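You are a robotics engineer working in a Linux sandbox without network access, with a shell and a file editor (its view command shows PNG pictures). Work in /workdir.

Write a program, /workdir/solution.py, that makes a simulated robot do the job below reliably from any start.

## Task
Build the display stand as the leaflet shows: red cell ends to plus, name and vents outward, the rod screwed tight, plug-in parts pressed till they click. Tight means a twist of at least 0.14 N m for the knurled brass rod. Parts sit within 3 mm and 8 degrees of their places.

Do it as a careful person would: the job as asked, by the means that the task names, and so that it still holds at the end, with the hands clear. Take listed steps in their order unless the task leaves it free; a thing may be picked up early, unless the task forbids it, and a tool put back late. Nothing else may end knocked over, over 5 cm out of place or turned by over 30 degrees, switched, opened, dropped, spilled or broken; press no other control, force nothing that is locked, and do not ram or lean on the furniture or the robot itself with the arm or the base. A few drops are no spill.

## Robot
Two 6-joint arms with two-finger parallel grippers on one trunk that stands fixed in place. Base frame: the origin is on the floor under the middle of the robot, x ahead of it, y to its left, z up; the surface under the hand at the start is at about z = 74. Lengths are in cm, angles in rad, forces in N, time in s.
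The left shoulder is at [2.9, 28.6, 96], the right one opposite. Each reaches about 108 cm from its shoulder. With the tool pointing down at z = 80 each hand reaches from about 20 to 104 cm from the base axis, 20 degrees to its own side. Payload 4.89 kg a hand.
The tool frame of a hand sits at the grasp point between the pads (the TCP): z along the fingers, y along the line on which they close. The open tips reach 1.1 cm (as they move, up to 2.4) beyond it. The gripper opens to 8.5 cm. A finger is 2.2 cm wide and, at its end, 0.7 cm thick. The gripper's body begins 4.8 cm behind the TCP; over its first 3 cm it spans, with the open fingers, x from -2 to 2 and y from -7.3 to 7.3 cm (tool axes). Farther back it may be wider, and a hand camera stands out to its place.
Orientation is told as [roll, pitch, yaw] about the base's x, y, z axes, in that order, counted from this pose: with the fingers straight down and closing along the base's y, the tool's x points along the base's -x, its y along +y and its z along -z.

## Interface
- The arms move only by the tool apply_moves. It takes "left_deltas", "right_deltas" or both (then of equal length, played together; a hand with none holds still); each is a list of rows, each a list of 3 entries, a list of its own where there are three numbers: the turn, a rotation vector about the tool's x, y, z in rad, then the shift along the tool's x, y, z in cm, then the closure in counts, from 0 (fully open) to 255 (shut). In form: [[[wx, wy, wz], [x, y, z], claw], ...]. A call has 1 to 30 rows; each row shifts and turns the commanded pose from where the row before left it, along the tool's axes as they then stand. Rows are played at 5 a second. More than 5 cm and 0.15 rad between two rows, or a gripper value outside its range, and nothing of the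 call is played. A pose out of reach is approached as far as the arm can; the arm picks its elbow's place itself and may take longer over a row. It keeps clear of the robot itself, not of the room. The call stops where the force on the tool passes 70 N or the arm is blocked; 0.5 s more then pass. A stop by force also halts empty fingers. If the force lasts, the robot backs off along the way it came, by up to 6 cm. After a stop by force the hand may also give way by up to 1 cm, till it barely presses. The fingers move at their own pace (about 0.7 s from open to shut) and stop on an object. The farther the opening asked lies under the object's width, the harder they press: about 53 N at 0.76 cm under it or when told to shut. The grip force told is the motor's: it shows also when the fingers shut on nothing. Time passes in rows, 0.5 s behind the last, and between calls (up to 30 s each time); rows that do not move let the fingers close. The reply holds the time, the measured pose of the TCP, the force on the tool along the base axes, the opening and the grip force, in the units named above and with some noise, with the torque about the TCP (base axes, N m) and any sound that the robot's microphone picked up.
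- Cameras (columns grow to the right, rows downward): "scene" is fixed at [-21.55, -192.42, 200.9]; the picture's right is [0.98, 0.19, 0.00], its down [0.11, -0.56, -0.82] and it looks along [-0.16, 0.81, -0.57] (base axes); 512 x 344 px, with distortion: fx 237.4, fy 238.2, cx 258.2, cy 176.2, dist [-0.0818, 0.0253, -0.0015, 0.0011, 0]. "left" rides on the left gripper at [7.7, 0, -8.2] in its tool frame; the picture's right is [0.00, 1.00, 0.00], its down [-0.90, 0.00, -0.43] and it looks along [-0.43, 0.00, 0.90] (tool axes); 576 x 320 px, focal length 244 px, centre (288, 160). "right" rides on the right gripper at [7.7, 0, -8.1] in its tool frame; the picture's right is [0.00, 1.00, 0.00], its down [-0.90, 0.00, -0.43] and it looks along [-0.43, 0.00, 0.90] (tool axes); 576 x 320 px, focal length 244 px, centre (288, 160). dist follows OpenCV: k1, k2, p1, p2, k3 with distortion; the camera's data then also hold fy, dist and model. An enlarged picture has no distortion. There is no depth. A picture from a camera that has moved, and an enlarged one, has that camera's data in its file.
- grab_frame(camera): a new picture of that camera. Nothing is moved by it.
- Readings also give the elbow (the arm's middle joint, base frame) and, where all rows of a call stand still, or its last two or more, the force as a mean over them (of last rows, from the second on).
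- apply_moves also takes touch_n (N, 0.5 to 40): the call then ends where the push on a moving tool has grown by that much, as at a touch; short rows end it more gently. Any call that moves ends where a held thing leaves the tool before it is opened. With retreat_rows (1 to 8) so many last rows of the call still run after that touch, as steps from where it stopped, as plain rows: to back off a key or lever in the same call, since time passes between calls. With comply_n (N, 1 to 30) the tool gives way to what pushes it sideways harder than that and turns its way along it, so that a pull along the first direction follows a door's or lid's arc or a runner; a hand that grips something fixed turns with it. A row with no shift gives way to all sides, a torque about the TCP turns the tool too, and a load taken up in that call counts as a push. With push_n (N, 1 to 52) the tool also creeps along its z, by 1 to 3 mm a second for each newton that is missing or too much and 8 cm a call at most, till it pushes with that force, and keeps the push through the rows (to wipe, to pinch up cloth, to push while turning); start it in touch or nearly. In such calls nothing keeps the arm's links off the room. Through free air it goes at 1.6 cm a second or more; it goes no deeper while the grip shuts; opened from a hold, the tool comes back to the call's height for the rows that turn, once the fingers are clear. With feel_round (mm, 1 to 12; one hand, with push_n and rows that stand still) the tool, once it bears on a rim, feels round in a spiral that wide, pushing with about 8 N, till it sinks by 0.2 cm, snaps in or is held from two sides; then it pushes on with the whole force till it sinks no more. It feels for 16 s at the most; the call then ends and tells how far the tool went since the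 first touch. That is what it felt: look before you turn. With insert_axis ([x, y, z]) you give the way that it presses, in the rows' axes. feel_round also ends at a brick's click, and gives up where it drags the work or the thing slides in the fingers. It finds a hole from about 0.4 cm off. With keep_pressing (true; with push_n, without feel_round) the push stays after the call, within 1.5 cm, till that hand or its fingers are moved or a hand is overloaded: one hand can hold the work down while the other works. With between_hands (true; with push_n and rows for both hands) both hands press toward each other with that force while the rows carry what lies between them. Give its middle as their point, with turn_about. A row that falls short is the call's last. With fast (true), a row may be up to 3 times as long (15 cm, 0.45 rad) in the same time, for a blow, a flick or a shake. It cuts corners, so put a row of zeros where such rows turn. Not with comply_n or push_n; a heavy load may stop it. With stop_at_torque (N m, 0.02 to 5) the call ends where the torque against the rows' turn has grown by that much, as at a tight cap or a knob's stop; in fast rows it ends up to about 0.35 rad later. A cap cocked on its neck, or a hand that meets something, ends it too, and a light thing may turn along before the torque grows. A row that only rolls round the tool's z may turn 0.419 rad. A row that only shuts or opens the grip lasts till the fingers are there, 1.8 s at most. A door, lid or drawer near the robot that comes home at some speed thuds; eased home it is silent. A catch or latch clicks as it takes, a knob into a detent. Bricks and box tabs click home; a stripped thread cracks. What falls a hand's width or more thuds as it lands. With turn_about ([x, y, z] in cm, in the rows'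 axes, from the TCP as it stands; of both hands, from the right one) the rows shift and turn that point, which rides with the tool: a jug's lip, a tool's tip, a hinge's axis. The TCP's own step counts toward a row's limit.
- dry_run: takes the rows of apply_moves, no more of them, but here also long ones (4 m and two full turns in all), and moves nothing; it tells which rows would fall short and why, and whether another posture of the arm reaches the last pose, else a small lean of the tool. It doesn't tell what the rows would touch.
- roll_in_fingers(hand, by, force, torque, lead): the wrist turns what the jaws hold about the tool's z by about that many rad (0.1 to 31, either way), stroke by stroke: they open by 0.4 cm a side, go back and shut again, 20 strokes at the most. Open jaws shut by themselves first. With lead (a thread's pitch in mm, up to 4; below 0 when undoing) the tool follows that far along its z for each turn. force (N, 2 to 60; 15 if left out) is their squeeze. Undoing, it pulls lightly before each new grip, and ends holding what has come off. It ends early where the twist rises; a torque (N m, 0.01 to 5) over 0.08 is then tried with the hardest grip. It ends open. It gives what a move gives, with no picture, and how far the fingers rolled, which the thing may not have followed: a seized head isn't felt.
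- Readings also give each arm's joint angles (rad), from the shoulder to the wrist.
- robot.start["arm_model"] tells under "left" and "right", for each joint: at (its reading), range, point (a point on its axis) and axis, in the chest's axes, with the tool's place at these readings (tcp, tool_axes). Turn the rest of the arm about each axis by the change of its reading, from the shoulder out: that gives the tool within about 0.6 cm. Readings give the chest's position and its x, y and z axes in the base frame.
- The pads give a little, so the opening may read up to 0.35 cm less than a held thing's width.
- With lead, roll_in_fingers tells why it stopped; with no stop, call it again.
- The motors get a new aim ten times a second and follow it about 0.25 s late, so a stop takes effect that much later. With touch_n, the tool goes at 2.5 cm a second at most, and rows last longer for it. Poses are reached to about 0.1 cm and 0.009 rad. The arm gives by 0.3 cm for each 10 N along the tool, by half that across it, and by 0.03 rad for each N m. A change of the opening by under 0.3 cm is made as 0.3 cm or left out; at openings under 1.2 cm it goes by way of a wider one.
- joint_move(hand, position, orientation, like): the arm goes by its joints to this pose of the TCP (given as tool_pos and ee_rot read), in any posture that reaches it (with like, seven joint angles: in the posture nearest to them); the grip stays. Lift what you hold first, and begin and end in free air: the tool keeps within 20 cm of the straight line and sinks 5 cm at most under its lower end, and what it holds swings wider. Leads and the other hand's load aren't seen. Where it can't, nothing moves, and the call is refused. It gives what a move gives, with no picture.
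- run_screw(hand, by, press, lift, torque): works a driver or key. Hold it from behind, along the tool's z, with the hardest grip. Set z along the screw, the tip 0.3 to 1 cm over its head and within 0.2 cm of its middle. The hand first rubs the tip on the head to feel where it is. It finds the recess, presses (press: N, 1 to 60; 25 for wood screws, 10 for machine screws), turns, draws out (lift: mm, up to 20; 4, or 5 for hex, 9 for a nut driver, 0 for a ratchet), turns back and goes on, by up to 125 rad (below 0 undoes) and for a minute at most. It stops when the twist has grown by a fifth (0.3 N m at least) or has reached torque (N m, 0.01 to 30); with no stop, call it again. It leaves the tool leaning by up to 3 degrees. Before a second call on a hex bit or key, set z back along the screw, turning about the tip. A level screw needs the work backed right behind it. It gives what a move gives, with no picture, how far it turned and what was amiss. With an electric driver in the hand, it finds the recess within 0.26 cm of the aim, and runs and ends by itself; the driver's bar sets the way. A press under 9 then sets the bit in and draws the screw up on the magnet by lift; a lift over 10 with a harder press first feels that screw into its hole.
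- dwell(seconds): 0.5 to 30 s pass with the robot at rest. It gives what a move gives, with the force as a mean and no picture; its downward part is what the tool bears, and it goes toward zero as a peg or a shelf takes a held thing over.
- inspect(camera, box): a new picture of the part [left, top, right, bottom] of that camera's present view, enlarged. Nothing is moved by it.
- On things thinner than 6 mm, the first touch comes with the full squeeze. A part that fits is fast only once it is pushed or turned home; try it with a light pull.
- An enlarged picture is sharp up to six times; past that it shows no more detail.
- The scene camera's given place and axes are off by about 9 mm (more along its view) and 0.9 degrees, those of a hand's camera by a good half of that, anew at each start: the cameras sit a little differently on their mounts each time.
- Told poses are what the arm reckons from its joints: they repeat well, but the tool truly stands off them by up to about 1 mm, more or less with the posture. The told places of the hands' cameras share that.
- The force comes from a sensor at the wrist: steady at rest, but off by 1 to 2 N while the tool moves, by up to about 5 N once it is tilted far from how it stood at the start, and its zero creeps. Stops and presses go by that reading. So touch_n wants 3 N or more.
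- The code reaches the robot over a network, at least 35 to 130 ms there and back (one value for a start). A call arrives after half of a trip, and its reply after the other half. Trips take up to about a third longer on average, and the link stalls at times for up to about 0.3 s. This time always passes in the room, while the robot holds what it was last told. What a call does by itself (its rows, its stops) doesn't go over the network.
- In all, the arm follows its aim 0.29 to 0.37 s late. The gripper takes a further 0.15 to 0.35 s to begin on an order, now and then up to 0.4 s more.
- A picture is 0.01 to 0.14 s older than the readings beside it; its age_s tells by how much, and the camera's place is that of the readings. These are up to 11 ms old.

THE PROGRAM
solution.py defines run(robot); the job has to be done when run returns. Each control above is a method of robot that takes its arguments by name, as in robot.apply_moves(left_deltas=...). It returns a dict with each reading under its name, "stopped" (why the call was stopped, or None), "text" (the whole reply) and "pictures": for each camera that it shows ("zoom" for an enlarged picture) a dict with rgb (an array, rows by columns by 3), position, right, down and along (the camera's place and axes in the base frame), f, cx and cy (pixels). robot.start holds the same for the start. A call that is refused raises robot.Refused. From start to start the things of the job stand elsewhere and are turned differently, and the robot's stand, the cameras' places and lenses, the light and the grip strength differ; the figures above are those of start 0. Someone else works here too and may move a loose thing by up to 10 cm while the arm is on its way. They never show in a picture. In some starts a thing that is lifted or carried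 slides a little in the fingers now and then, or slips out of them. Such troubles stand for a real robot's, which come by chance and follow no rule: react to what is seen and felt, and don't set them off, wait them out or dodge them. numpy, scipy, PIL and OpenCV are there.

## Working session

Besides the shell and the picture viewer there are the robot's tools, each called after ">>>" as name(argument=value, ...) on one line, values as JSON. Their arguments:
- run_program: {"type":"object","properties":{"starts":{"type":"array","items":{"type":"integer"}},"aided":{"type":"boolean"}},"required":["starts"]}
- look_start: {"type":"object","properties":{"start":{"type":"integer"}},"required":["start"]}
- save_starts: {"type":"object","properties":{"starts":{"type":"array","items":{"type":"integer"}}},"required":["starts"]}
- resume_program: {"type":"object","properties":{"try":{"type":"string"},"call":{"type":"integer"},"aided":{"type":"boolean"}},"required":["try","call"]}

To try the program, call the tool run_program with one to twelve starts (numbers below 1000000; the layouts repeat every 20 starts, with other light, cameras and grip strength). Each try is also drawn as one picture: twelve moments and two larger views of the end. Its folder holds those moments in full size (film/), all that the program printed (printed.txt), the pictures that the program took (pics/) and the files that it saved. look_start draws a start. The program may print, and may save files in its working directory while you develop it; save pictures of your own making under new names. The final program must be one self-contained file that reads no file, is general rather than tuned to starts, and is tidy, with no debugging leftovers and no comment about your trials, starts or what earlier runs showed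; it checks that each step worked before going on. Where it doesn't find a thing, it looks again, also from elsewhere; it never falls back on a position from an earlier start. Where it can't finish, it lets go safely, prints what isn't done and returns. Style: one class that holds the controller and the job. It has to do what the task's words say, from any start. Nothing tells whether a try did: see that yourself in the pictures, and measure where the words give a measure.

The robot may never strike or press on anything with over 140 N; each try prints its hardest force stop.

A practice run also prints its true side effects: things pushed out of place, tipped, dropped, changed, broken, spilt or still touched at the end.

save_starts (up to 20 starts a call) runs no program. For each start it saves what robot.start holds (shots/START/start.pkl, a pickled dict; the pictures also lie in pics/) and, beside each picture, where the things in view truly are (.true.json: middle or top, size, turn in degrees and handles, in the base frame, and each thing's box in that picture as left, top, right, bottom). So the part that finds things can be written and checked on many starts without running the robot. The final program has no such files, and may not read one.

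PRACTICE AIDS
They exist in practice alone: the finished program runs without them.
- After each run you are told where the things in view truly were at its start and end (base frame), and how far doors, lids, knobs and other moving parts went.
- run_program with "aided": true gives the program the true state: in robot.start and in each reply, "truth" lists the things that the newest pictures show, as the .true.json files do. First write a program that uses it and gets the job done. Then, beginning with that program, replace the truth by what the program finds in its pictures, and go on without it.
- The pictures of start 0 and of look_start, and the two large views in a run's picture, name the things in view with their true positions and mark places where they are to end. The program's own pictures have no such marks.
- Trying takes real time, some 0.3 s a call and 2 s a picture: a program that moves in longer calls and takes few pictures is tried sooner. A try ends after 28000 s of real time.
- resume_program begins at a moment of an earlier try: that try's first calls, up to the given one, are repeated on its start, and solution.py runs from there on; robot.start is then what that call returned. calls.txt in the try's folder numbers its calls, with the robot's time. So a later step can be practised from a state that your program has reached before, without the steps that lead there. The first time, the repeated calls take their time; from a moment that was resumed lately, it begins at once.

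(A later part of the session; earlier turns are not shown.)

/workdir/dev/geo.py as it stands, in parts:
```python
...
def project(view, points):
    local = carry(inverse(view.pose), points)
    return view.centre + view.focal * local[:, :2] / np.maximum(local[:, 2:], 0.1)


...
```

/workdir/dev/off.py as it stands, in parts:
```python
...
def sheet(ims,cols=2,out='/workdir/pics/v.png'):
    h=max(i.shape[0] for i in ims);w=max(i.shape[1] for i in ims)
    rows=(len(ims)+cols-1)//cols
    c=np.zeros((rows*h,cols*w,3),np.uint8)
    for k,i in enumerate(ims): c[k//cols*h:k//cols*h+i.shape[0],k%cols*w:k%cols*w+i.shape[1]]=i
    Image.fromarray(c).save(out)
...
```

>>> run_program(starts=[8,9,10,11,12,13,14,15,16,17,18,19], aided=true)

```text
start 8: the program ran to its end; ended at 126 s after 97 calls; force stops 0; side effects: none; picture: runs/010_start8/film.png
truly, at the start (base frame, cm): ballast weight middle [54.3, -6.6, 74.8], turned 114.0 degrees; name panel middle [77.0, 22.5, 77.1], turned -90.0 degrees; vent panel middle [82.0, 22.5, 77.1], turned -90.0 degrees; end panel middle [87.0, 28.0, 77.1], turned -90.0 degrees; end panel middle [87.0, 16.5, 77.1], turned -90.0 degrees; stand lid middle [83.2, -29.7, 75.8], turned -90.0 degrees; brass flange middle [70.0, -20.0, 75.4], turned -90.0 degrees; green cell middle [55.5, 16.1, 74.7], turned 162.0 degrees; green cell middle [69.3, 12.6, 75.6], turned 138.0 degrees; dimmer board middle [55.7, 32.0, 75.5], turned -22.0 degrees; knurled brass rod middle [70.6, -28.3, 75.8], turned -150.0 degrees; padded rod head middle [71.0, -39.7, 75.8], turned 23.0 degrees; dimmer knob middle [46.2, -30.3, 74.8], turned -17.0 degrees; stand floor middle [72.0, -3.0, 79.4], turned -90.0 degrees; blue project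 board middle [74.5, -3.0, 74.9], turned -90.0 degrees
truly, at the end (base frame, cm): ballast weight middle [54.3, -6.6, 74.8], turned 114.0 degrees; name panel middle [77.0, 22.5, 77.1], turned -90.0 degrees; vent panel middle [82.0, 22.5, 77.1], turned -90.0 degrees; end panel middle [87.0, 28.0, 77.1], turned -90.0 degrees; end panel middle [87.0, 16.5, 77.1], turned -90.0 degrees; stand lid middle [83.2, -29.7, 75.8], turned -90.0 degrees; brass flange middle [70.0, -20.0, 75.4], turned -90.0 degrees; green cell middle [55.5, 16.1, 74.7], turned 162.0 degrees; green cell middle [69.3, 12.6, 75.6], turned 138.0 degrees; dimmer board middle [55.7, 32.0, 75.5], turned -22.0 degrees; orange relay middle [80.0, 38.7, 74.7], turned 27.0 degrees; knurled brass rod middle [70.6, -28.3, 75.8], turned -150.0 degrees; padded rod head middle [71.0, -39.7, 75.8], turned 23.0 degrees; dimmer knob middle [46.2, -30.3, 74.8], turned -17.0 degrees
16 things

start 9: the program ran to its end; ended at 122 s after 97 calls; force stops 0; side effects: none; picture: runs/010_start9/film.png
truly, at the start (base frame, cm): ballast weight middle [71.9, 7.3, 75.7], turned 20.0 degrees; name panel middle [82.0, 17.5, 77.1], turned -90.0 degrees; vent panel middle [87.0, 17.5, 77.1], turned -90.0 degrees; end panel middle [92.0, 23.0, 77.1], turned -90.0 degrees; end panel middle [92.0, 11.5, 77.1], turned -90.0 degrees; stand lid middle [91.0, -39.1, 75.8], turned -12.0 degrees; brass flange middle [75.0, -25.0, 75.4], turned -90.0 degrees; green cell middle [64.8, 14.3, 75.6], turned -88.0 degrees; green cell middle [58.5, 17.1, 74.7], turned 144.0 degrees; dimmer board middle [63.0, 27.5, 75.6], turned 84.0 degrees; orange relay middle [93.2, 30.7, 75.7], turned 130.0 degrees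; knurled brass rod middle [75.0, -37.3, 75.8], turned 3.0 degrees; dimmer knob middle [62.8, -32.0, 75.3], turned 9.0 degrees; stand floor middle [77.0, -8.0, 79.4], turned -90.0 degrees; blue project board middle [79.5, -8.0, 74.9], turned -90.0 degrees; blue t-shirt middle [94.8, 47.3, 78.4], its own corners (two of the hem, then the upper outer ends) [[94.0, 56.7, 74.3], [96.6, 46.3, 74.2], [81.9, 55.4, 75.2], [100.7, 54.2, 74.1]], the middle of its top edge [91.6, 36.3, 74.5], 12% lying open
truly, at the end (base frame, cm): ballast weight middle [71.9, 7.3, 75.7], turned 20.0 degrees; name panel middle [82.0, 17.5, 77.1], turned -90.0 degrees; vent panel middle [87.0, 17.5, 77.1], turned -90.0 degrees; end panel middle [92.0, 23.0, 77.1], turned -90.0 degrees; end panel middle [92.0, 11.5, 77.1], turned -90.0 degrees; stand lid middle [91.0, -39.1, 75.8], turned -12.0 degrees; brass flange middle [75.0, -25.0, 75.4], turned -90.0 degrees; green cell middle [64.8, 14.3, 75.6], turned -88.0 degrees; dimmer board middle [63.0, 27.5, 75.6], turned 84.0 degrees; orange relay middle [93.2, 30.7, 75.7], turned 130.0 degrees; knurled brass rod middle [75.0, -37.3, 75.8], turned 3.0 degrees; padded rod head middle [74.3, -43.6, 75.8], turned -166.0 degrees; dimmer knob middle [62.8, -32.0, 75.3], turned 9.0 degrees
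17 things

start 10: the program ran to its end; ended at 127 s after 97 calls; force stops 0; side effects: none; picture: runs/010_start10/film.png
truly, at the start (base frame, cm): ballast weight middle [56.7, 2.5, 75.7], turned -72.0 degrees; name panel middle [72.0, 22.5, 77.1], turned -90.0 degrees; vent panel middle [77.0, 22.5, 77.1], turned -90.0 degrees; end panel middle [82.0, 28.0, 77.1], turned -90.0 degrees; end panel middle [82.0, 16.5, 77.1], turned -90.0 degrees; stand lid middle [76.5, -29.5, 75.8], turned -90.0 degrees; brass flange middle [65.0, -20.0, 75.4], turned -90.0 degrees; green cell middle [55.8, 13.9, 75.6], turned -116.0 degrees; green cell middle [61.3, 14.6, 75.6], turned 75.0 degrees; dimmer board middle [49.0, 26.4, 75.1], turned -173.0 degrees; orange relay middle [73.6, 34.7, 75.7], turned -147.0 degrees; knurled brass rod middle [67.8, -34.0, 76.1], turned -41.0 degrees; padded rod head middle [61.5, -37.2, 75.8], turned -161.0 degrees; dimmer knob middle [42.3, -25.2, 74.8], turned -161.0 degrees; stand floor middle [67.0, -3.0, 79.4], turned -90.0 degrees; blue project board middle [69.5, -3.0, 74.9], turned -90.0 degrees
truly, at the end (base frame, cm): ballast weight middle [56.7, 2.5, 75.7], turned -72.0 degrees; name panel middle [72.0, 22.5, 77.1], turned -90.0 degrees; vent panel middle [77.0, 22.5, 77.1], turned -90.0 degrees; end panel middle [82.0, 28.0, 77.1], turned -90.0 degrees; end panel middle [82.0, 16.5, 77.1], turned -90.0 degrees; stand lid middle [76.5, -29.5, 75.8], turned -90.0 degrees; brass flange middle [65.0, -20.0, 75.4], turned -90.0 degrees; green cell middle [55.8, 13.9, 75.6], turned -116.0 degrees; green cell middle [61.3, 14.6, 75.6], turned 75.0 degrees; orange relay middle [73.6, 34.7, 75.7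], turned -147.0 degrees; knurled brass rod middle [67.8, -34.0, 76.1], turned -41.0 degrees; padded rod head middle [61.5, -37.2, 75.8], turned -161.0 degrees; dimmer knob middle [42.3, -25.2, 74.8], turned -161.0 degrees
16 things

start 11: the program ran to its end; ended at 122 s after 97 calls; force stops 0; side effects: none; picture: runs/010_start11/film.png
truly, at the start (base frame, cm): ballast weight middle [51.4, -10.8, 75.7], turned 37.0 degrees; name panel middle [67.0, 17.5, 77.1], turned -90.0 degrees; vent panel middle [72.0, 17.5, 77.1], turned -90.0 degrees; end panel middle [77.0, 23.0, 77.1], turned -90.0 degrees; end panel middle [77.0, 11.5, 77.1], turned -90.0 degrees; stand lid middle [72.3, -44.3, 75.8], turned 89.0 degrees; brass flange middle [60.0, -25.0, 75.4], turned -90.0 degrees; green cell middle [51.0, 3.0, 75.6], turned 116.0 degrees; dimmer board middle [44.7, 22.2, 75.1], turned 49.0 degrees; orange relay middle [70.1, 33.8, 74.7], turned -160.0 degrees; knurled brass rod middle [62.5, -34.5, 75.8], turned -43.0 degrees; padded rod head middle [61.1, -39.2, 75.8], turned -63.0 degrees; dimmer knob middle [49.7, -36.9, 75.7], turned -166.0 degrees; blue t-shirt middle [79.7, 47.4, 78.4], its own corners (two of the hem, then the upper outer ends) [[78.9, 56.7, 74.3], [81.6, 46.3, 74.2], [66.9, 55.4, 75.2], [85.7, 54.2, 74.1]], the middle of its top edge [76.6, 36.3, 74.5], 12% lying open; stand floor middle [62.0, -8.0, 79.4], turned -90.0 degrees; blue project board middle [64.5, -8.0, 74.9], turned -90.0 degrees
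truly, at the end (base frame, cm): ballast weight middle [51.4, -10.8, 75.7], turned 37.0 degrees; name panel middle [67.0, 17.5, 77.1], turned -90.0 degrees; vent panel middle [72.0, 17.5, 77.1], turned -90.0 degrees; end panel middle [77.0, 23.0, 77.1], turned -90.0 degrees; end panel middle [77.0, 11.5, 77.1], turned -90.0 degrees; stand lid middle [72.3, -44.3, 75.8], turned 89.0 degrees; brass flange middle [60.0, -25.0, 75.4], turned -90.0 degrees; green cell middle [51.0, 3.0, 75.6], turned 116.0 degrees; orange relay middle [70.1, 33.8, 74.7], turned -160.0 degrees; knurled brass rod middle [62.5, -34.5, 75.8], turned -43.0 degrees; padded rod head middle [61.1, -39.2, 75.8], turned -63.0 degrees; dimmer knob middle [49.7, -36.9, 75.7], turned -166.0 degrees
17 things

start 12: the program ran to its end; ended at 127 s after 97 calls; force stops 0; side effects: none; picture: runs/010_start12/film.png
truly, at the start (base frame, cm): ballast weight middle [61.1, 12.4, 75.7], turned -173.0 degrees; name panel middle [77.0, 22.5, 77.1], turned -90.0 degrees; vent panel middle [82.0, 22.5, 77.1], turned -90.0 degrees; end panel middle [87.0, 28.0, 77.1], turned -90.0 degrees; end panel middle [87.0, 16.5, 77.1], turned -90.0 degrees; stand lid middle [81.5, -29.5, 75.8], turned -90.0 degrees; brass flange middle [70.0, -20.0, 75.4], turned -90.0 degrees; green cell middle [61.9, 3.1, 75.6], turned 163.0 degrees; green cell middle [67.4, 13.6, 75.6], turned -174.0 degrees; dimmer board middle [52.9, 29.7, 75.1], turned -60.0 degrees; orange relay middle [75.8, 36.0, 75.7], turned -10.0 degrees; knurled brass rod middle [66.5, -50.8, 75.0], turned -31.0 degrees; padded rod head middle [71.2, -35.7, 75.8], turned 178.0 degrees; dimmer knob middle [54.3, -29.2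, 74.8], turned 92.0 degrees; blue t-shirt middle [89.8, 52.3, 78.4], its own corners (two of the hem, then the upper outer ends) [[89.0, 61.7, 74.3], [91.6, 51.3, 74.2], [76.9, 60.4, 75.2], [95.7, 59.2, 74.1]], the middle of its top edge [86.6, 41.3, 74.5], 12% lying open; stand floor middle [72.0, -3.0, 79.4], turned -90.0 degrees
truly, at the end (base frame, cm): ballast weight middle [61.1, 12.4, 75.7], turned -173.0 degrees; name panel middle [77.0, 22.5, 77.1], turned -90.0 degrees; vent panel middle [82.0, 22.5, 77.1], turned -90.0 degrees; end panel middle [87.0, 28.0, 77.1], turned -90.0 degrees; end panel middle [87.0, 16.5, 77.1], turned -90.0 degrees; stand lid middle [81.5, -29.5, 75.8], turned -90.0 degrees; brass flange middle [70.0, -20.0, 75.4], turned -90.0 degrees; green cell middle [61.9, 3.1, 75.6], turned 163.0 degrees; green cell middle [67.4, 13.6, 75.6], turned -174.0 degrees; orange relay middle [75.8, 36.0, 75.7], turned -10.0 degrees; knurled brass rod middle [66.5, -50.8, 75.0], turned -31.0 degrees; padded rod head middle [71.2, -35.7, 75.8], turned 178.0 degrees; dimmer knob middle [54.3, -29.2, 74.8], turned 92.0 degrees
17 things

start 13: the program ran to its end; ended at 120 s after 97 calls; force stops 0; side effects: none; picture: runs/010_start13/film.png
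truly, at the start (base frame, cm): ballast weight middle [50.0, 21.4, 75.7], turned 173.0 degrees; name panel middle [67.0, 27.5, 77.1], turned -90.0 degrees; vent panel middle [72.0, 27.5, 77.1], turned -90.0 degrees; end panel middle [77.0, 33.0, 77.1], turned -90.0 degrees; end panel middle [77.0, 21.5, 77.1], turned -90.0 degrees; stand lid middle [71.5, -24.5, 75.8], turned -90.0 degrees; brass flange middle [60.0, -15.0, 75.4], turned -90.0 degrees; green cell middle [52.4, 5.2, 75.6], turned -122.0 degrees; green cell middle [52.1, 13.8, 75.6], turned 1.0 degrees; dimmer board middle [45.1, 36.4, 75.5], turned -60.0 degrees; orange relay middle [65.9, 39.3, 75.7], turned -36.0 degrees; knurled brass rod middle [60.9, -38.9, 75.4], turned -116.0 degrees; padded rod head middle [61.6, -30.7, 75.8], turned 77.0 degrees; dimmer knob middle [51.2, -23.4, 75.7], turned -123.0 degrees; stand floor middle [62.0, 2.0, 79.4], turned -90.0 degrees; blue project board middle [64.5, 2.0, 74.9], turned -90.0 degrees
truly, at the end (base frame, cm): ballast weight middle [50.0, 21.4, 75.7], turned 173.0 degrees; name panel middle [67.0, 27.5, 77.1], turned -90.0 degrees; vent panel middle [72.0, 27.5, 77.1], turned -90.0 degrees; end panel middle [77.0, 33.0, 77.1], turned -90.0 degrees; end panel middle [77.0, 21.5, 77.1], turned -90.0 degrees; stand lid middle [71.5, -24.5, 75.8], turned -90.0 degrees; brass flange middle [60.0, -15.0, 75.4], turned -90.0 degrees; green cell middle [52.4, 5.2, 75.6], turned -122.0 degrees; green cell middle [52.1, 13.8, 75.6], turned 1.0 degrees; dimmer board middle [45.1, 36.4, 75.5], turned -60.0 degrees; orange relay middle [65.9, 39.3, 75.7], turned -36.0 degrees; knurled brass rod middle [60.9, -38.9, 75.4], turned -116.0 degrees; padded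 rod head middle [61.6, -30.7, 75.8], turned 77.0 degrees; dimmer knob middle [51.2, -23.4, 75.7], turned -123.0 degrees
16 things

start 14: the program ran to its end; ended at 124 s after 97 calls; force stops 0; side effects: none; picture: runs/010_start14/film.png
truly, at the start (base frame, cm): ballast weight middle [60.0, 13.3, 75.7], turned -66.0 degrees; name panel middle [72.0, 22.5, 77.1], turned -90.0 degrees; vent panel middle [77.0, 22.5, 77.1], turned -90.0 degrees; end panel middle [82.0, 28.0, 77.1], turned -90.0 degrees; end panel middle [82.0, 16.5, 77.1], turned -90.0 degrees; stand lid middle [77.4, -34.5, 75.8], turned -85.0 degrees; brass flange middle [65.0, -20.0, 75.4], turned -90.0 degrees; green cell middle [54.0, 21.2, 75.6], turned 26.0 degrees; green cell middle [42.1, 22.0, 74.7], turned 51.0 degrees; dimmer board middle [53.9, 31.0, 75.9], turned 105.0 degrees; orange relay middle [72.6, 35.2, 75.7], turned -133.0 degrees; knurled brass rod middle [67.3, -43.0, 75.4], turned -104.0 degrees; padded rod head middle [65.9, -25.6, 75.8], turned 97.0 degrees; dimmer knob middle [46.8, -16.6, 74.8], turned -5.0 degrees; stand floor middle [67.0, -3.0, 79.4], turned -90.0 degrees; blue project board middle [69.5, -3.0, 74.9], turned -90.0 degrees
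truly, at the end (base frame, cm): ballast weight middle [60.0, 13.3, 75.7], turned -66.0 degrees; name panel middle [72.0, 22.5, 77.1], turned -90.0 degrees; vent panel middle [77.0, 22.5, 77.1], turned -90.0 degrees; end panel middle [82.0, 28.0, 77.1], turned -90.0 degrees; end panel middle [82.0, 16.5, 77.1], turned -90.0 degrees; stand lid middle [77.4, -34.5, 75.8], turned -85.0 degrees; brass flange middle [65.0, -20.0, 75.4], turned -90.0 degrees; green cell middle [54.0, 21.2, 75.6], turned 26.0 degrees; dimmer board middle [53.9, 31.0, 75.9], turned 105.0 degrees; orange relay middle [72.6, 35.2, 75.7], turned -133.0 degrees; knurled brass rod middle [67.3, -43.0, 75.4], turned -104.0 degrees; padded rod head middle [65.9, -25.6, 75.8], turned 97.0 degrees; dimmer knob middle [46.8, -16.6, 74.8], turned -5.0 degrees
16 things

start 15: the program ran to its end; ended at 117 s after 97 calls; force stops 0; side effects: none; picture: runs/010_start15/film.png
truly, at the start (base frame, cm): ballast weight middle [58.9, 8.5, 75.7], turned -44.0 degrees; name panel middle [67.0, 17.5, 77.1], turned -90.0 degrees; vent panel middle [72.0, 17.5, 77.1], turned -90.0 degrees; end panel middle [77.0, 23.0, 77.1], turned -90.0 degrees; end panel middle [77.0, 11.5, 77.1], turned -90.0 degrees; stand lid middle [71.5, -34.5, 75.8], turned -90.0 degrees; brass flange middle [60.0, -25.0, 75.4], turned -90.0 degrees; green cell middle [44.3, 16.4, 74.7], turned -106.0 degrees; green cell middle [51.0, 8.5, 75.6], turned 15.0 degrees; dimmer board middle [52.9, 20.7, 76.0], turned -19.0 degrees; orange relay middle [63.9, 27.8, 75.7], turned -178.0 degrees; knurled brass rod middle [61.9, -38.7, 75.8], turned -114.0 degrees; padded rod head middle [62.1, -43.1,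 75.8], turned -169.0 degrees; dimmer knob middle [47.6, -39.8, 75.3], turned -90.0 degrees; stand floor middle [62.0, -8.0, 79.4], turned -90.0 degrees; blue project board middle [64.5, -8.0, 74.9], turned -90.0 degrees
truly, at the end (base frame, cm): ballast weight middle [58.9, 8.5, 75.7], turned -44.0 degrees; name panel middle [67.0, 17.5, 77.1], turned -90.0 degrees; vent panel middle [72.0, 17.5, 77.1], turned -90.0 degrees; end panel middle [77.0, 23.0, 77.1], turned -90.0 degrees; end panel middle [77.0, 11.5, 77.1], turned -90.0 degrees; stand lid middle [71.5, -34.5, 75.8], turned -90.0 degrees; brass flange middle [60.0, -25.0, 75.4], turned -90.0 degrees; green cell middle [51.0, 8.5, 75.6], turned 15.0 degrees; dimmer board middle [52.9, 20.7, 76.0], turned -19.0 degrees; orange relay middle [63.9, 27.8, 75.7], turned -178.0 degrees; knurled brass rod middle [61.9, -38.7, 75.8], turned -114.0 degrees; padded rod head middle [62.1, -43.1, 75.8], turned -169.0 degrees; dimmer knob middle [47.6, -39.8, 75.3], turned -90.0 degrees
16 things

start 16: the program ran to its end; ended at 124 s after 97 calls; force stops 0; side effects: none; picture: runs/010_start16/film.png
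truly, at the start (base frame, cm): ballast weight middle [65.2, 15.7, 75.7], turned 35.0 degrees; name panel middle [82.0, 22.5, 77.1], turned -90.0 degrees; vent panel middle [87.0, 22.5, 77.1], turned -90.0 degrees; end panel middle [92.0, 28.0, 77.1], turned -90.0 degrees; end panel middle [92.0, 16.5, 77.1], turned -90.0 degrees; stand lid middle [84.6, -41.1, 75.8], turned 158.0 degrees; brass flange middle [75.0, -20.0, 75.4], turned -90.0 degrees; green cell middle [67.2, 3.6, 75.6], turned 125.0 degrees; green cell middle [68.1, 10.5, 75.6], turned -168.0 degrees; dimmer board middle [50.2, 12.1, 75.1], turned 112.0 degrees; orange relay middle [79.2, 27.4, 75.7], turned 89.0 degrees; knurled brass rod middle [84.3, -21.2, 75.8], turned -140.0 degrees; padded rod head middle [95.1, -25.6, 75.8], turned 20.0 degrees; dimmer knob middle [65.8, -31.2, 75.7], turned 114.0 degrees; stand floor middle [77.0, -3.0, 79.4], turned -90.0 degrees; blue project board middle [79.5, -3.0, 74.9], turned -90.0 degrees
truly, at the end (base frame, cm): ballast weight middle [65.2, 15.7, 75.7], turned 35.0 degrees; name panel middle [82.0, 22.5, 77.1], turned -90.0 degrees; vent panel middle [87.0, 22.5, 77.1], turned -90.0 degrees; end panel middle [92.0, 28.0, 77.1], turned -90.0 degrees; end panel middle [92.0, 16.5, 77.1], turned -90.0 degrees; stand lid middle [84.6, -41.1, 75.8], turned 158.0 degrees; brass flange middle [75.0, -20.0, 75.4], turned -90.0 degrees; green cell middle [67.2, 3.6, 75.6], turned 125.0 degrees; green cell middle [68.1, 10.5, 75.6], turned -168.0 degrees; orange relay middle [79.2, 27.4, 75.7], turned 89.0 degrees; knurled brass rod middle [84.3, -21.2, 75.8], turned -140.0 degrees; padded rod head middle [95.1, -25.6, 75.8], turned 20.0 degrees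; dimmer knob middle [65.8, -31.2, 75.7], turned 114.0 degrees
16 things

start 17: the program ran to its end; ended at 123 s after 97 calls; force stops 0; side effects: none; picture: runs/010_start17/film.png
truly, at the start (base frame, cm): name panel middle [67.0, 17.5, 77.1], turned -90.0 degrees; vent panel middle [72.0, 17.5, 77.1], turned -90.0 degrees; end panel middle [77.0, 23.0, 77.1], turned -90.0 degrees; end panel middle [77.0, 11.5, 77.1], turned -90.0 degrees; stand lid middle [71.5, -34.5, 75.8], turned -90.0 degrees; brass flange middle [60.0, -25.0, 75.4], turned -90.0 degrees; green cell middle [53.6, 9.8, 75.6], turned -179.0 degrees; orange relay middle [64.5, 37.4, 74.8], turned 165.0 degrees; knurled brass rod middle [80.3, -36.4, 75.4], turned -28.0 degrees; padded rod head middle [57.3, -45.2, 75.8], turned 78.0 degrees; blue t-shirt middle [79.7, 47.4, 78.4], its own corners (two of the hem, then the upper outer ends) [[78.9, 56.7, 74.3], [81.6, 46.3, 74.2], [66.9, 55.4, 75.2], [85.7, 54.2, 74.1]], the middle of its top edge [76.6, 36.3, 74.5], 12% lying open; stand floor middle [62.0, -8.0, 79.4], turned -90.0 degrees; blue project board middle [64.5, -8.0, 74.9], turned -90.0 degrees; stand leaflet middle [93.0, -8.0, 87.3], turned -90.0 degrees
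truly, at the end (base frame, cm): ballast weight middle [50.9, 1.5, 75.7], turned -123.0 degrees; name panel middle [67.0, 17.5, 77.1], turned -90.0 degrees; vent panel middle [72.0, 17.5, 77.1], turned -90.0 degrees; end panel middle [77.0, 23.0, 77.1], turned -90.0 degrees; end panel middle [77.0, 11.5, 77.1], turned -90.0 degrees; stand lid middle [71.5, -34.5, 75.8], turned -90.0 degrees; brass flange middle [60.0, -25.0, 75.4], turned -90.0 degrees; green cell middle [53.6, 9.8, 75.6], turned -179.0 degrees; green cell middle [52.5, -8.1, 75.6], turned -120.0 degrees; orange relay middle [64.5, 37.4, 74.8], turned 165.0 degrees; knurled brass rod middle [80.3, -36.4, 75.4], turned -28.0 degrees; padded rod head middle [57.3, -45.2, 75.8], turned 78.0 degrees; dimmer knob middle [52.7, -27.9, 75.7], turned -27.0 degrees
18 things

start 18: the program ran to its end; ended at 126 s after 97 calls; force stops 0; side effects: none; picture: runs/010_start18/film.png
truly, at the start (base frame, cm): ballast weight middle [48.7, 17.5, 75.7], turned -102.0 degrees; name panel middle [62.0, 27.5, 77.1], turned -90.0 degrees; vent panel middle [67.0, 27.5, 77.1], turned -90.0 degrees; end panel middle [72.0, 33.0, 77.1], turned -90.0 degrees; end panel middle [72.0, 21.5, 77.1], turned -90.0 degrees; stand lid middle [65.8, -26.5, 75.8], turned 93.0 degrees; brass flange middle [55.0, -15.0, 75.4], turned -90.0 degrees; orange relay middle [63.5, 40.4, 75.7], turned -72.0 degrees; knurled brass rod middle [56.0, -37.1, 75.6], turned -162.0 degrees; padded rod head middle [51.9, -35.9, 75.8], turned 51.0 degrees; dimmer knob middle [44.1, -23.7, 75.7], turned 17.0 degrees; stand floor middle [57.0, 2.0, 79.4], turned -90.0 degrees; blue project board middle [59.5,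 2.0, 74.9], turned -90.0 degrees; blue t-shirt middle [74.8, 57.3, 78.4], its own corners (two of the hem, then the upper outer ends) [[74.0, 66.7, 74.3], [76.6, 56.3, 74.2], [61.9, 65.4, 75.2], [80.7, 64.2, 74.1]], the middle of its top edge [71.6, 46.3, 74.5], 12% lying open; stand leaflet middle [88.0, 2.0, 87.3], turned -90.0 degrees
truly, at the end (base frame, cm): ballast weight middle [48.7, 17.5, 75.7], turned -102.0 degrees; name panel middle [62.0, 27.5, 77.1], turned -90.0 degrees; vent panel middle [67.0, 27.5, 77.1], turned -90.0 degrees; end panel middle [72.0, 33.0, 77.1], turned -90.0 degrees; end panel middle [72.0, 21.5, 77.1], turned -90.0 degrees; stand lid middle [65.8, -26.5, 75.8], turned 93.0 degrees; brass flange middle [55.0, -15.0, 75.4], turned -90.0 degrees; green cell middle [34.0, -0.9, 74.7], turned 56.0 degrees; dimmer board middle [39.8, 32.6, 75.4], turned -27.0 degrees; orange relay middle [63.5, 40.4, 75.7], turned -72.0 degrees; knurled brass rod middle [56.0, -37.1, 75.6], turned -162.0 degrees; padded rod head middle [51.9, -35.9, 75.8], turned 51.0 degrees; dimmer knob middle [44.1, -23.7, 75.7], turned 17.0 degrees
18 things

start 19: the program ran to its end; ended at 121 s after 95 calls; force stops 0; side effects: none; picture: runs/010_start19/film.png
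truly, at the start (base frame, cm): ballast weight middle [66.7, -1.0, 75.7], turned -45.0 degrees; name panel middle [82.0, 12.5, 77.1], turned -90.0 degrees; vent panel middle [87.0, 12.5, 77.1], turned -90.0 degrees; end panel middle [92.0, 18.0, 77.1], turned -90.0 degrees; end panel middle [92.0, 6.5, 77.1], turned -90.0 degrees; stand lid middle [87.8, -45.8, 75.8], turned 5.0 degrees; brass flange middle [75.0, -30.0, 75.4], turned -90.0 degrees; green cell middle [63.5, 8.5, 75.6], turned -177.0 degrees; green cell middle [71.9, 11.0, 75.6], turned -90.0 degrees; dimmer board middle [46.4, 10.3, 75.1], turned -46.0 degrees; orange relay middle [94.0, 26.9, 75.7], turned -31.0 degrees; knurled brass rod middle [73.1, -53.6, 75.4], turned -146.0 degrees; padded rod head middle [74.3, -40.0, 75.8], turned 84.0 degrees; dimmer knob middle [66.2, -42.9, 75.7], turned 96.0 degrees; stand floor middle [77.0, -13.0, 79.4], turned -90.0 degrees; blue project board middle [79.5, -13.0, 74.9], turned -90.0 degrees
truly, at the end (base frame, cm): ballast weight middle [66.7, -1.0, 75.7], turned -45.0 degrees; name panel middle [82.0, 12.5, 77.1], turned -90.0 degrees; vent panel middle [87.0, 12.5, 77.1], turned -90.0 degrees; end panel middle [92.0, 18.0, 77.1], turned -90.0 degrees; end panel middle [92.0, 6.5, 77.1], turned -90.0 degrees; stand lid middle [87.8, -45.8, 75.8], turned 5.0 degrees; brass flange middle [75.0, -30.0, 75.4], turned -90.0 degrees; green cell middle [63.5, 8.5, 75.6], turned -177.0 degrees; green cell middle [71.9, 11.0, 75.6], turned -90.0 degrees; orange relay middle [94.0, 26.9, 75.7], turned -31.0 degrees; knurled brass rod middle [73.1, -53.6, 75.4], turned -146.0 degrees; padded rod head middle [74.3, -40.0, 75.8], turned 84.0 degrees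; dimmer knob middle [66.2, -42.9, 75.7], turned 96.0 degrees
no cal left 1.3 0
16 things
```

```bash
cd /workdir/dev; cat >> off.py <<'E'
def datafile(s): return f'/workdir/runs/{"009" if s<8 else "010"}_start{s}/data.pkl'
def load(s): return pickle.load(open(datafile(s),'rb'))
E
python3 - <<'E'
from off import *
ims=[]
for s in range(20):
    d=load(s); w=[v for v in d['views'] if v[0]=='whole']
    ims.append(cv2.resize(np.ascontiguousarray(w[(s%2)*2][6][::-1,::-1]),None,fx=.69,fy=.69,interpolation=cv2.INTER_AREA))
sheet(ims,4)
E
```

```text
(no output)
```

View /workdir/pics/v.png

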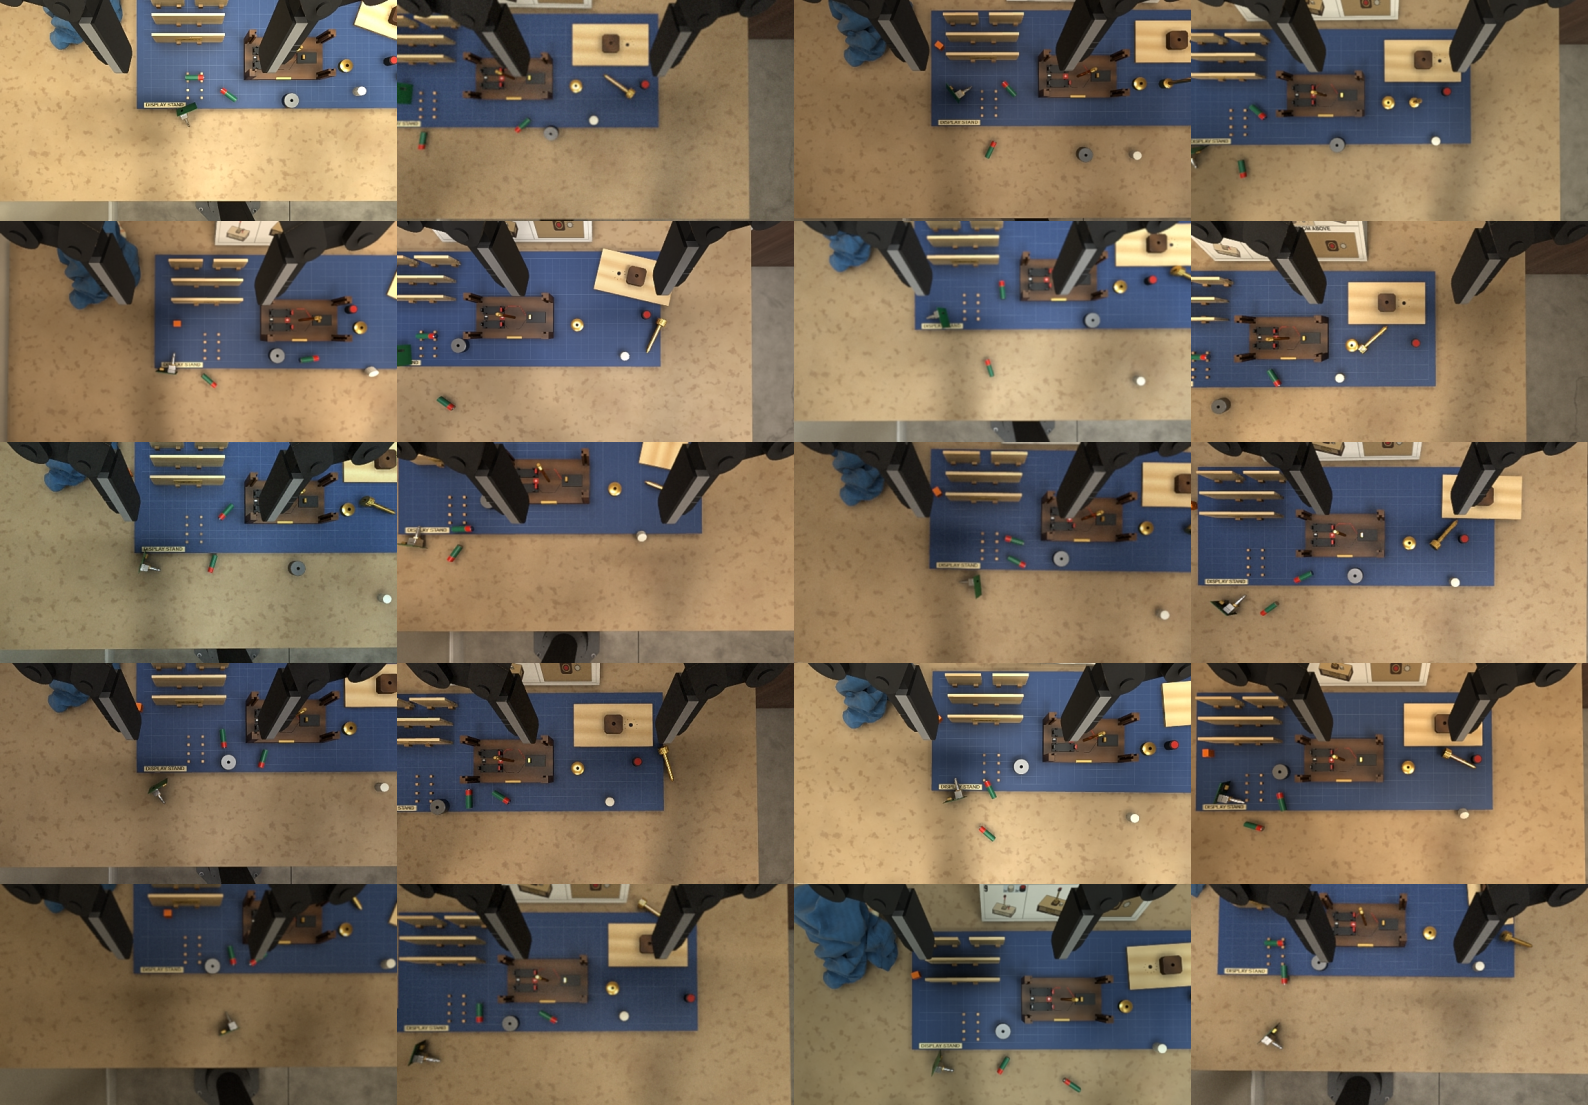

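```bash
cd /workdir/dev; cat > t5.py <<'E'
from off import *
for s in range(0,20):
    d=load(s); out=[]
    for v in [v for v in d['views'] if v[0]=='whole'][::2]:
        view=Record(pose=v[2],focal=v[3],centre=v[4]); rgb=v[6].astype(np.float32)
        def col(P):
            p=project(view,d['F']+P).astype(int); ok=(p>0).all(1)&(p<[575,319]).all(1)
            l=np.log(rgb[p[ok,1],p[ok,0]]+6); return np.median(np.c_[l.mean(1),l[:,0]-l[:,1],l[:,2]-l[:,1]],0)
        g=lambda xs,ys,z: np.array([(x,y,z) for x in np.linspace(*xs,12) for y in np.linspace(*ys,40)])
        m=col(g((-12,-6),(-35,35),0)); t=col(g((-22,-15),(-35,35),-.9))
        out.append(f'{m.round(2)} {(t-m).round(2)}')
    print(s,' | '.join(out))
E
python3 t5.py
```

```text
0 [ 4.77 -0.18  0.24] [ 0.46  0.34 -0.57] | [ 4.67 -0.17  0.26] [ 0.46  0.34 -0.57]
1 [ 4.37 -0.19  0.28] [ 0.55  0.36 -0.58] | [ 4.4  -0.18  0.28] [ 0.47  0.36 -0.59]
2 [ 4.31 -0.15  0.26] [ 0.5   0.36 -0.59] | [ 4.46 -0.16  0.29] [ 0.47  0.35 -0.58]
3 [ 4.29 -0.19  0.28] [ 0.56  0.36 -0.59] | [ 4.37 -0.19  0.28] [ 0.56  0.36 -0.59]
4 [ 4.57 -0.13  0.25] [ 0.49  0.34 -0.56] | [ 4.43 -0.11  0.23] [ 0.53  0.34 -0.57]
5 [ 4.55 -0.2   0.32] [ 0.52  0.34 -0.56] | [ 4.55 -0.17  0.32] [ 0.44  0.35 -0.58]
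6 [ 4.6  -0.22  0.32] [ 0.43  0.36 -0.58] | [ 4.54 -0.24  0.35] [ 0.48  0.36 -0.59]
7 [ 4.55 -0.22  0.28] [ 0.48  0.35 -0.57] | [ 4.56 -0.14  0.25] [ 0.45  0.34 -0.57]
8 [ 4.48 -0.29  0.34] [ 0.42  0.37 -0.59] | [ 4.41 -0.12  0.26] [ 0.46  0.35 -0.59]
9 [ 4.22 -0.17  0.29] [ 0.46  0.36 -0.6 ] | [ 4.45 -0.15  0.28] [ 0.45  0.36 -0.6 ]
10 [ 4.27 -0.17  0.28] [ 0.55  0.36 -0.58] | [ 4.42 -0.18  0.3 ] [ 0.51  0.35 -0.58]
11 [ 4.49 -0.14  0.28] [ 0.47  0.34 -0.57] | [ 4.5  -0.16  0.28] [ 0.53  0.34 -0.57]
12 [ 4.3  -0.18  0.3 ] [ 0.45  0.36 -0.58] | [ 4.46 -0.17  0.29] [ 0.47  0.36 -0.58]
13 [ 4.4  -0.12  0.26] [ 0.57  0.35 -0.58] | [ 4.28 -0.14  0.26] [ 0.55  0.35 -0.58]
14 [ 4.52 -0.19  0.28] [ 0.54  0.35 -0.58] | [ 4.55 -0.16  0.28] [ 0.49  0.35 -0.58]
15 [ 4.39 -0.14  0.22] [ 0.55  0.33 -0.56] | [ 4.45 -0.1   0.2 ] [ 0.49  0.34 -0.57]
16 [ 4.12 -0.16  0.24] [ 0.44  0.36 -0.6 ] | [ 4.31 -0.17  0.26] [ 0.44  0.37 -0.6 ]
17 [ 4.54 -0.19  0.25] [ 0.5   0.34 -0.56] | [ 4.25 -0.16  0.24] [ 0.54  0.34 -0.57]
18 [ 4.4  -0.26  0.31] [ 0.51  0.36 -0.58] | [ 4.44 -0.2   0.27] [ 0.45  0.35 -0.58]
19 [ 4.48 -0.24  0.31] [ 0.45  0.36 -0.58] | [ 4.46 -0.18  0.3 ] [ 0.48  0.36 -0.59]
```

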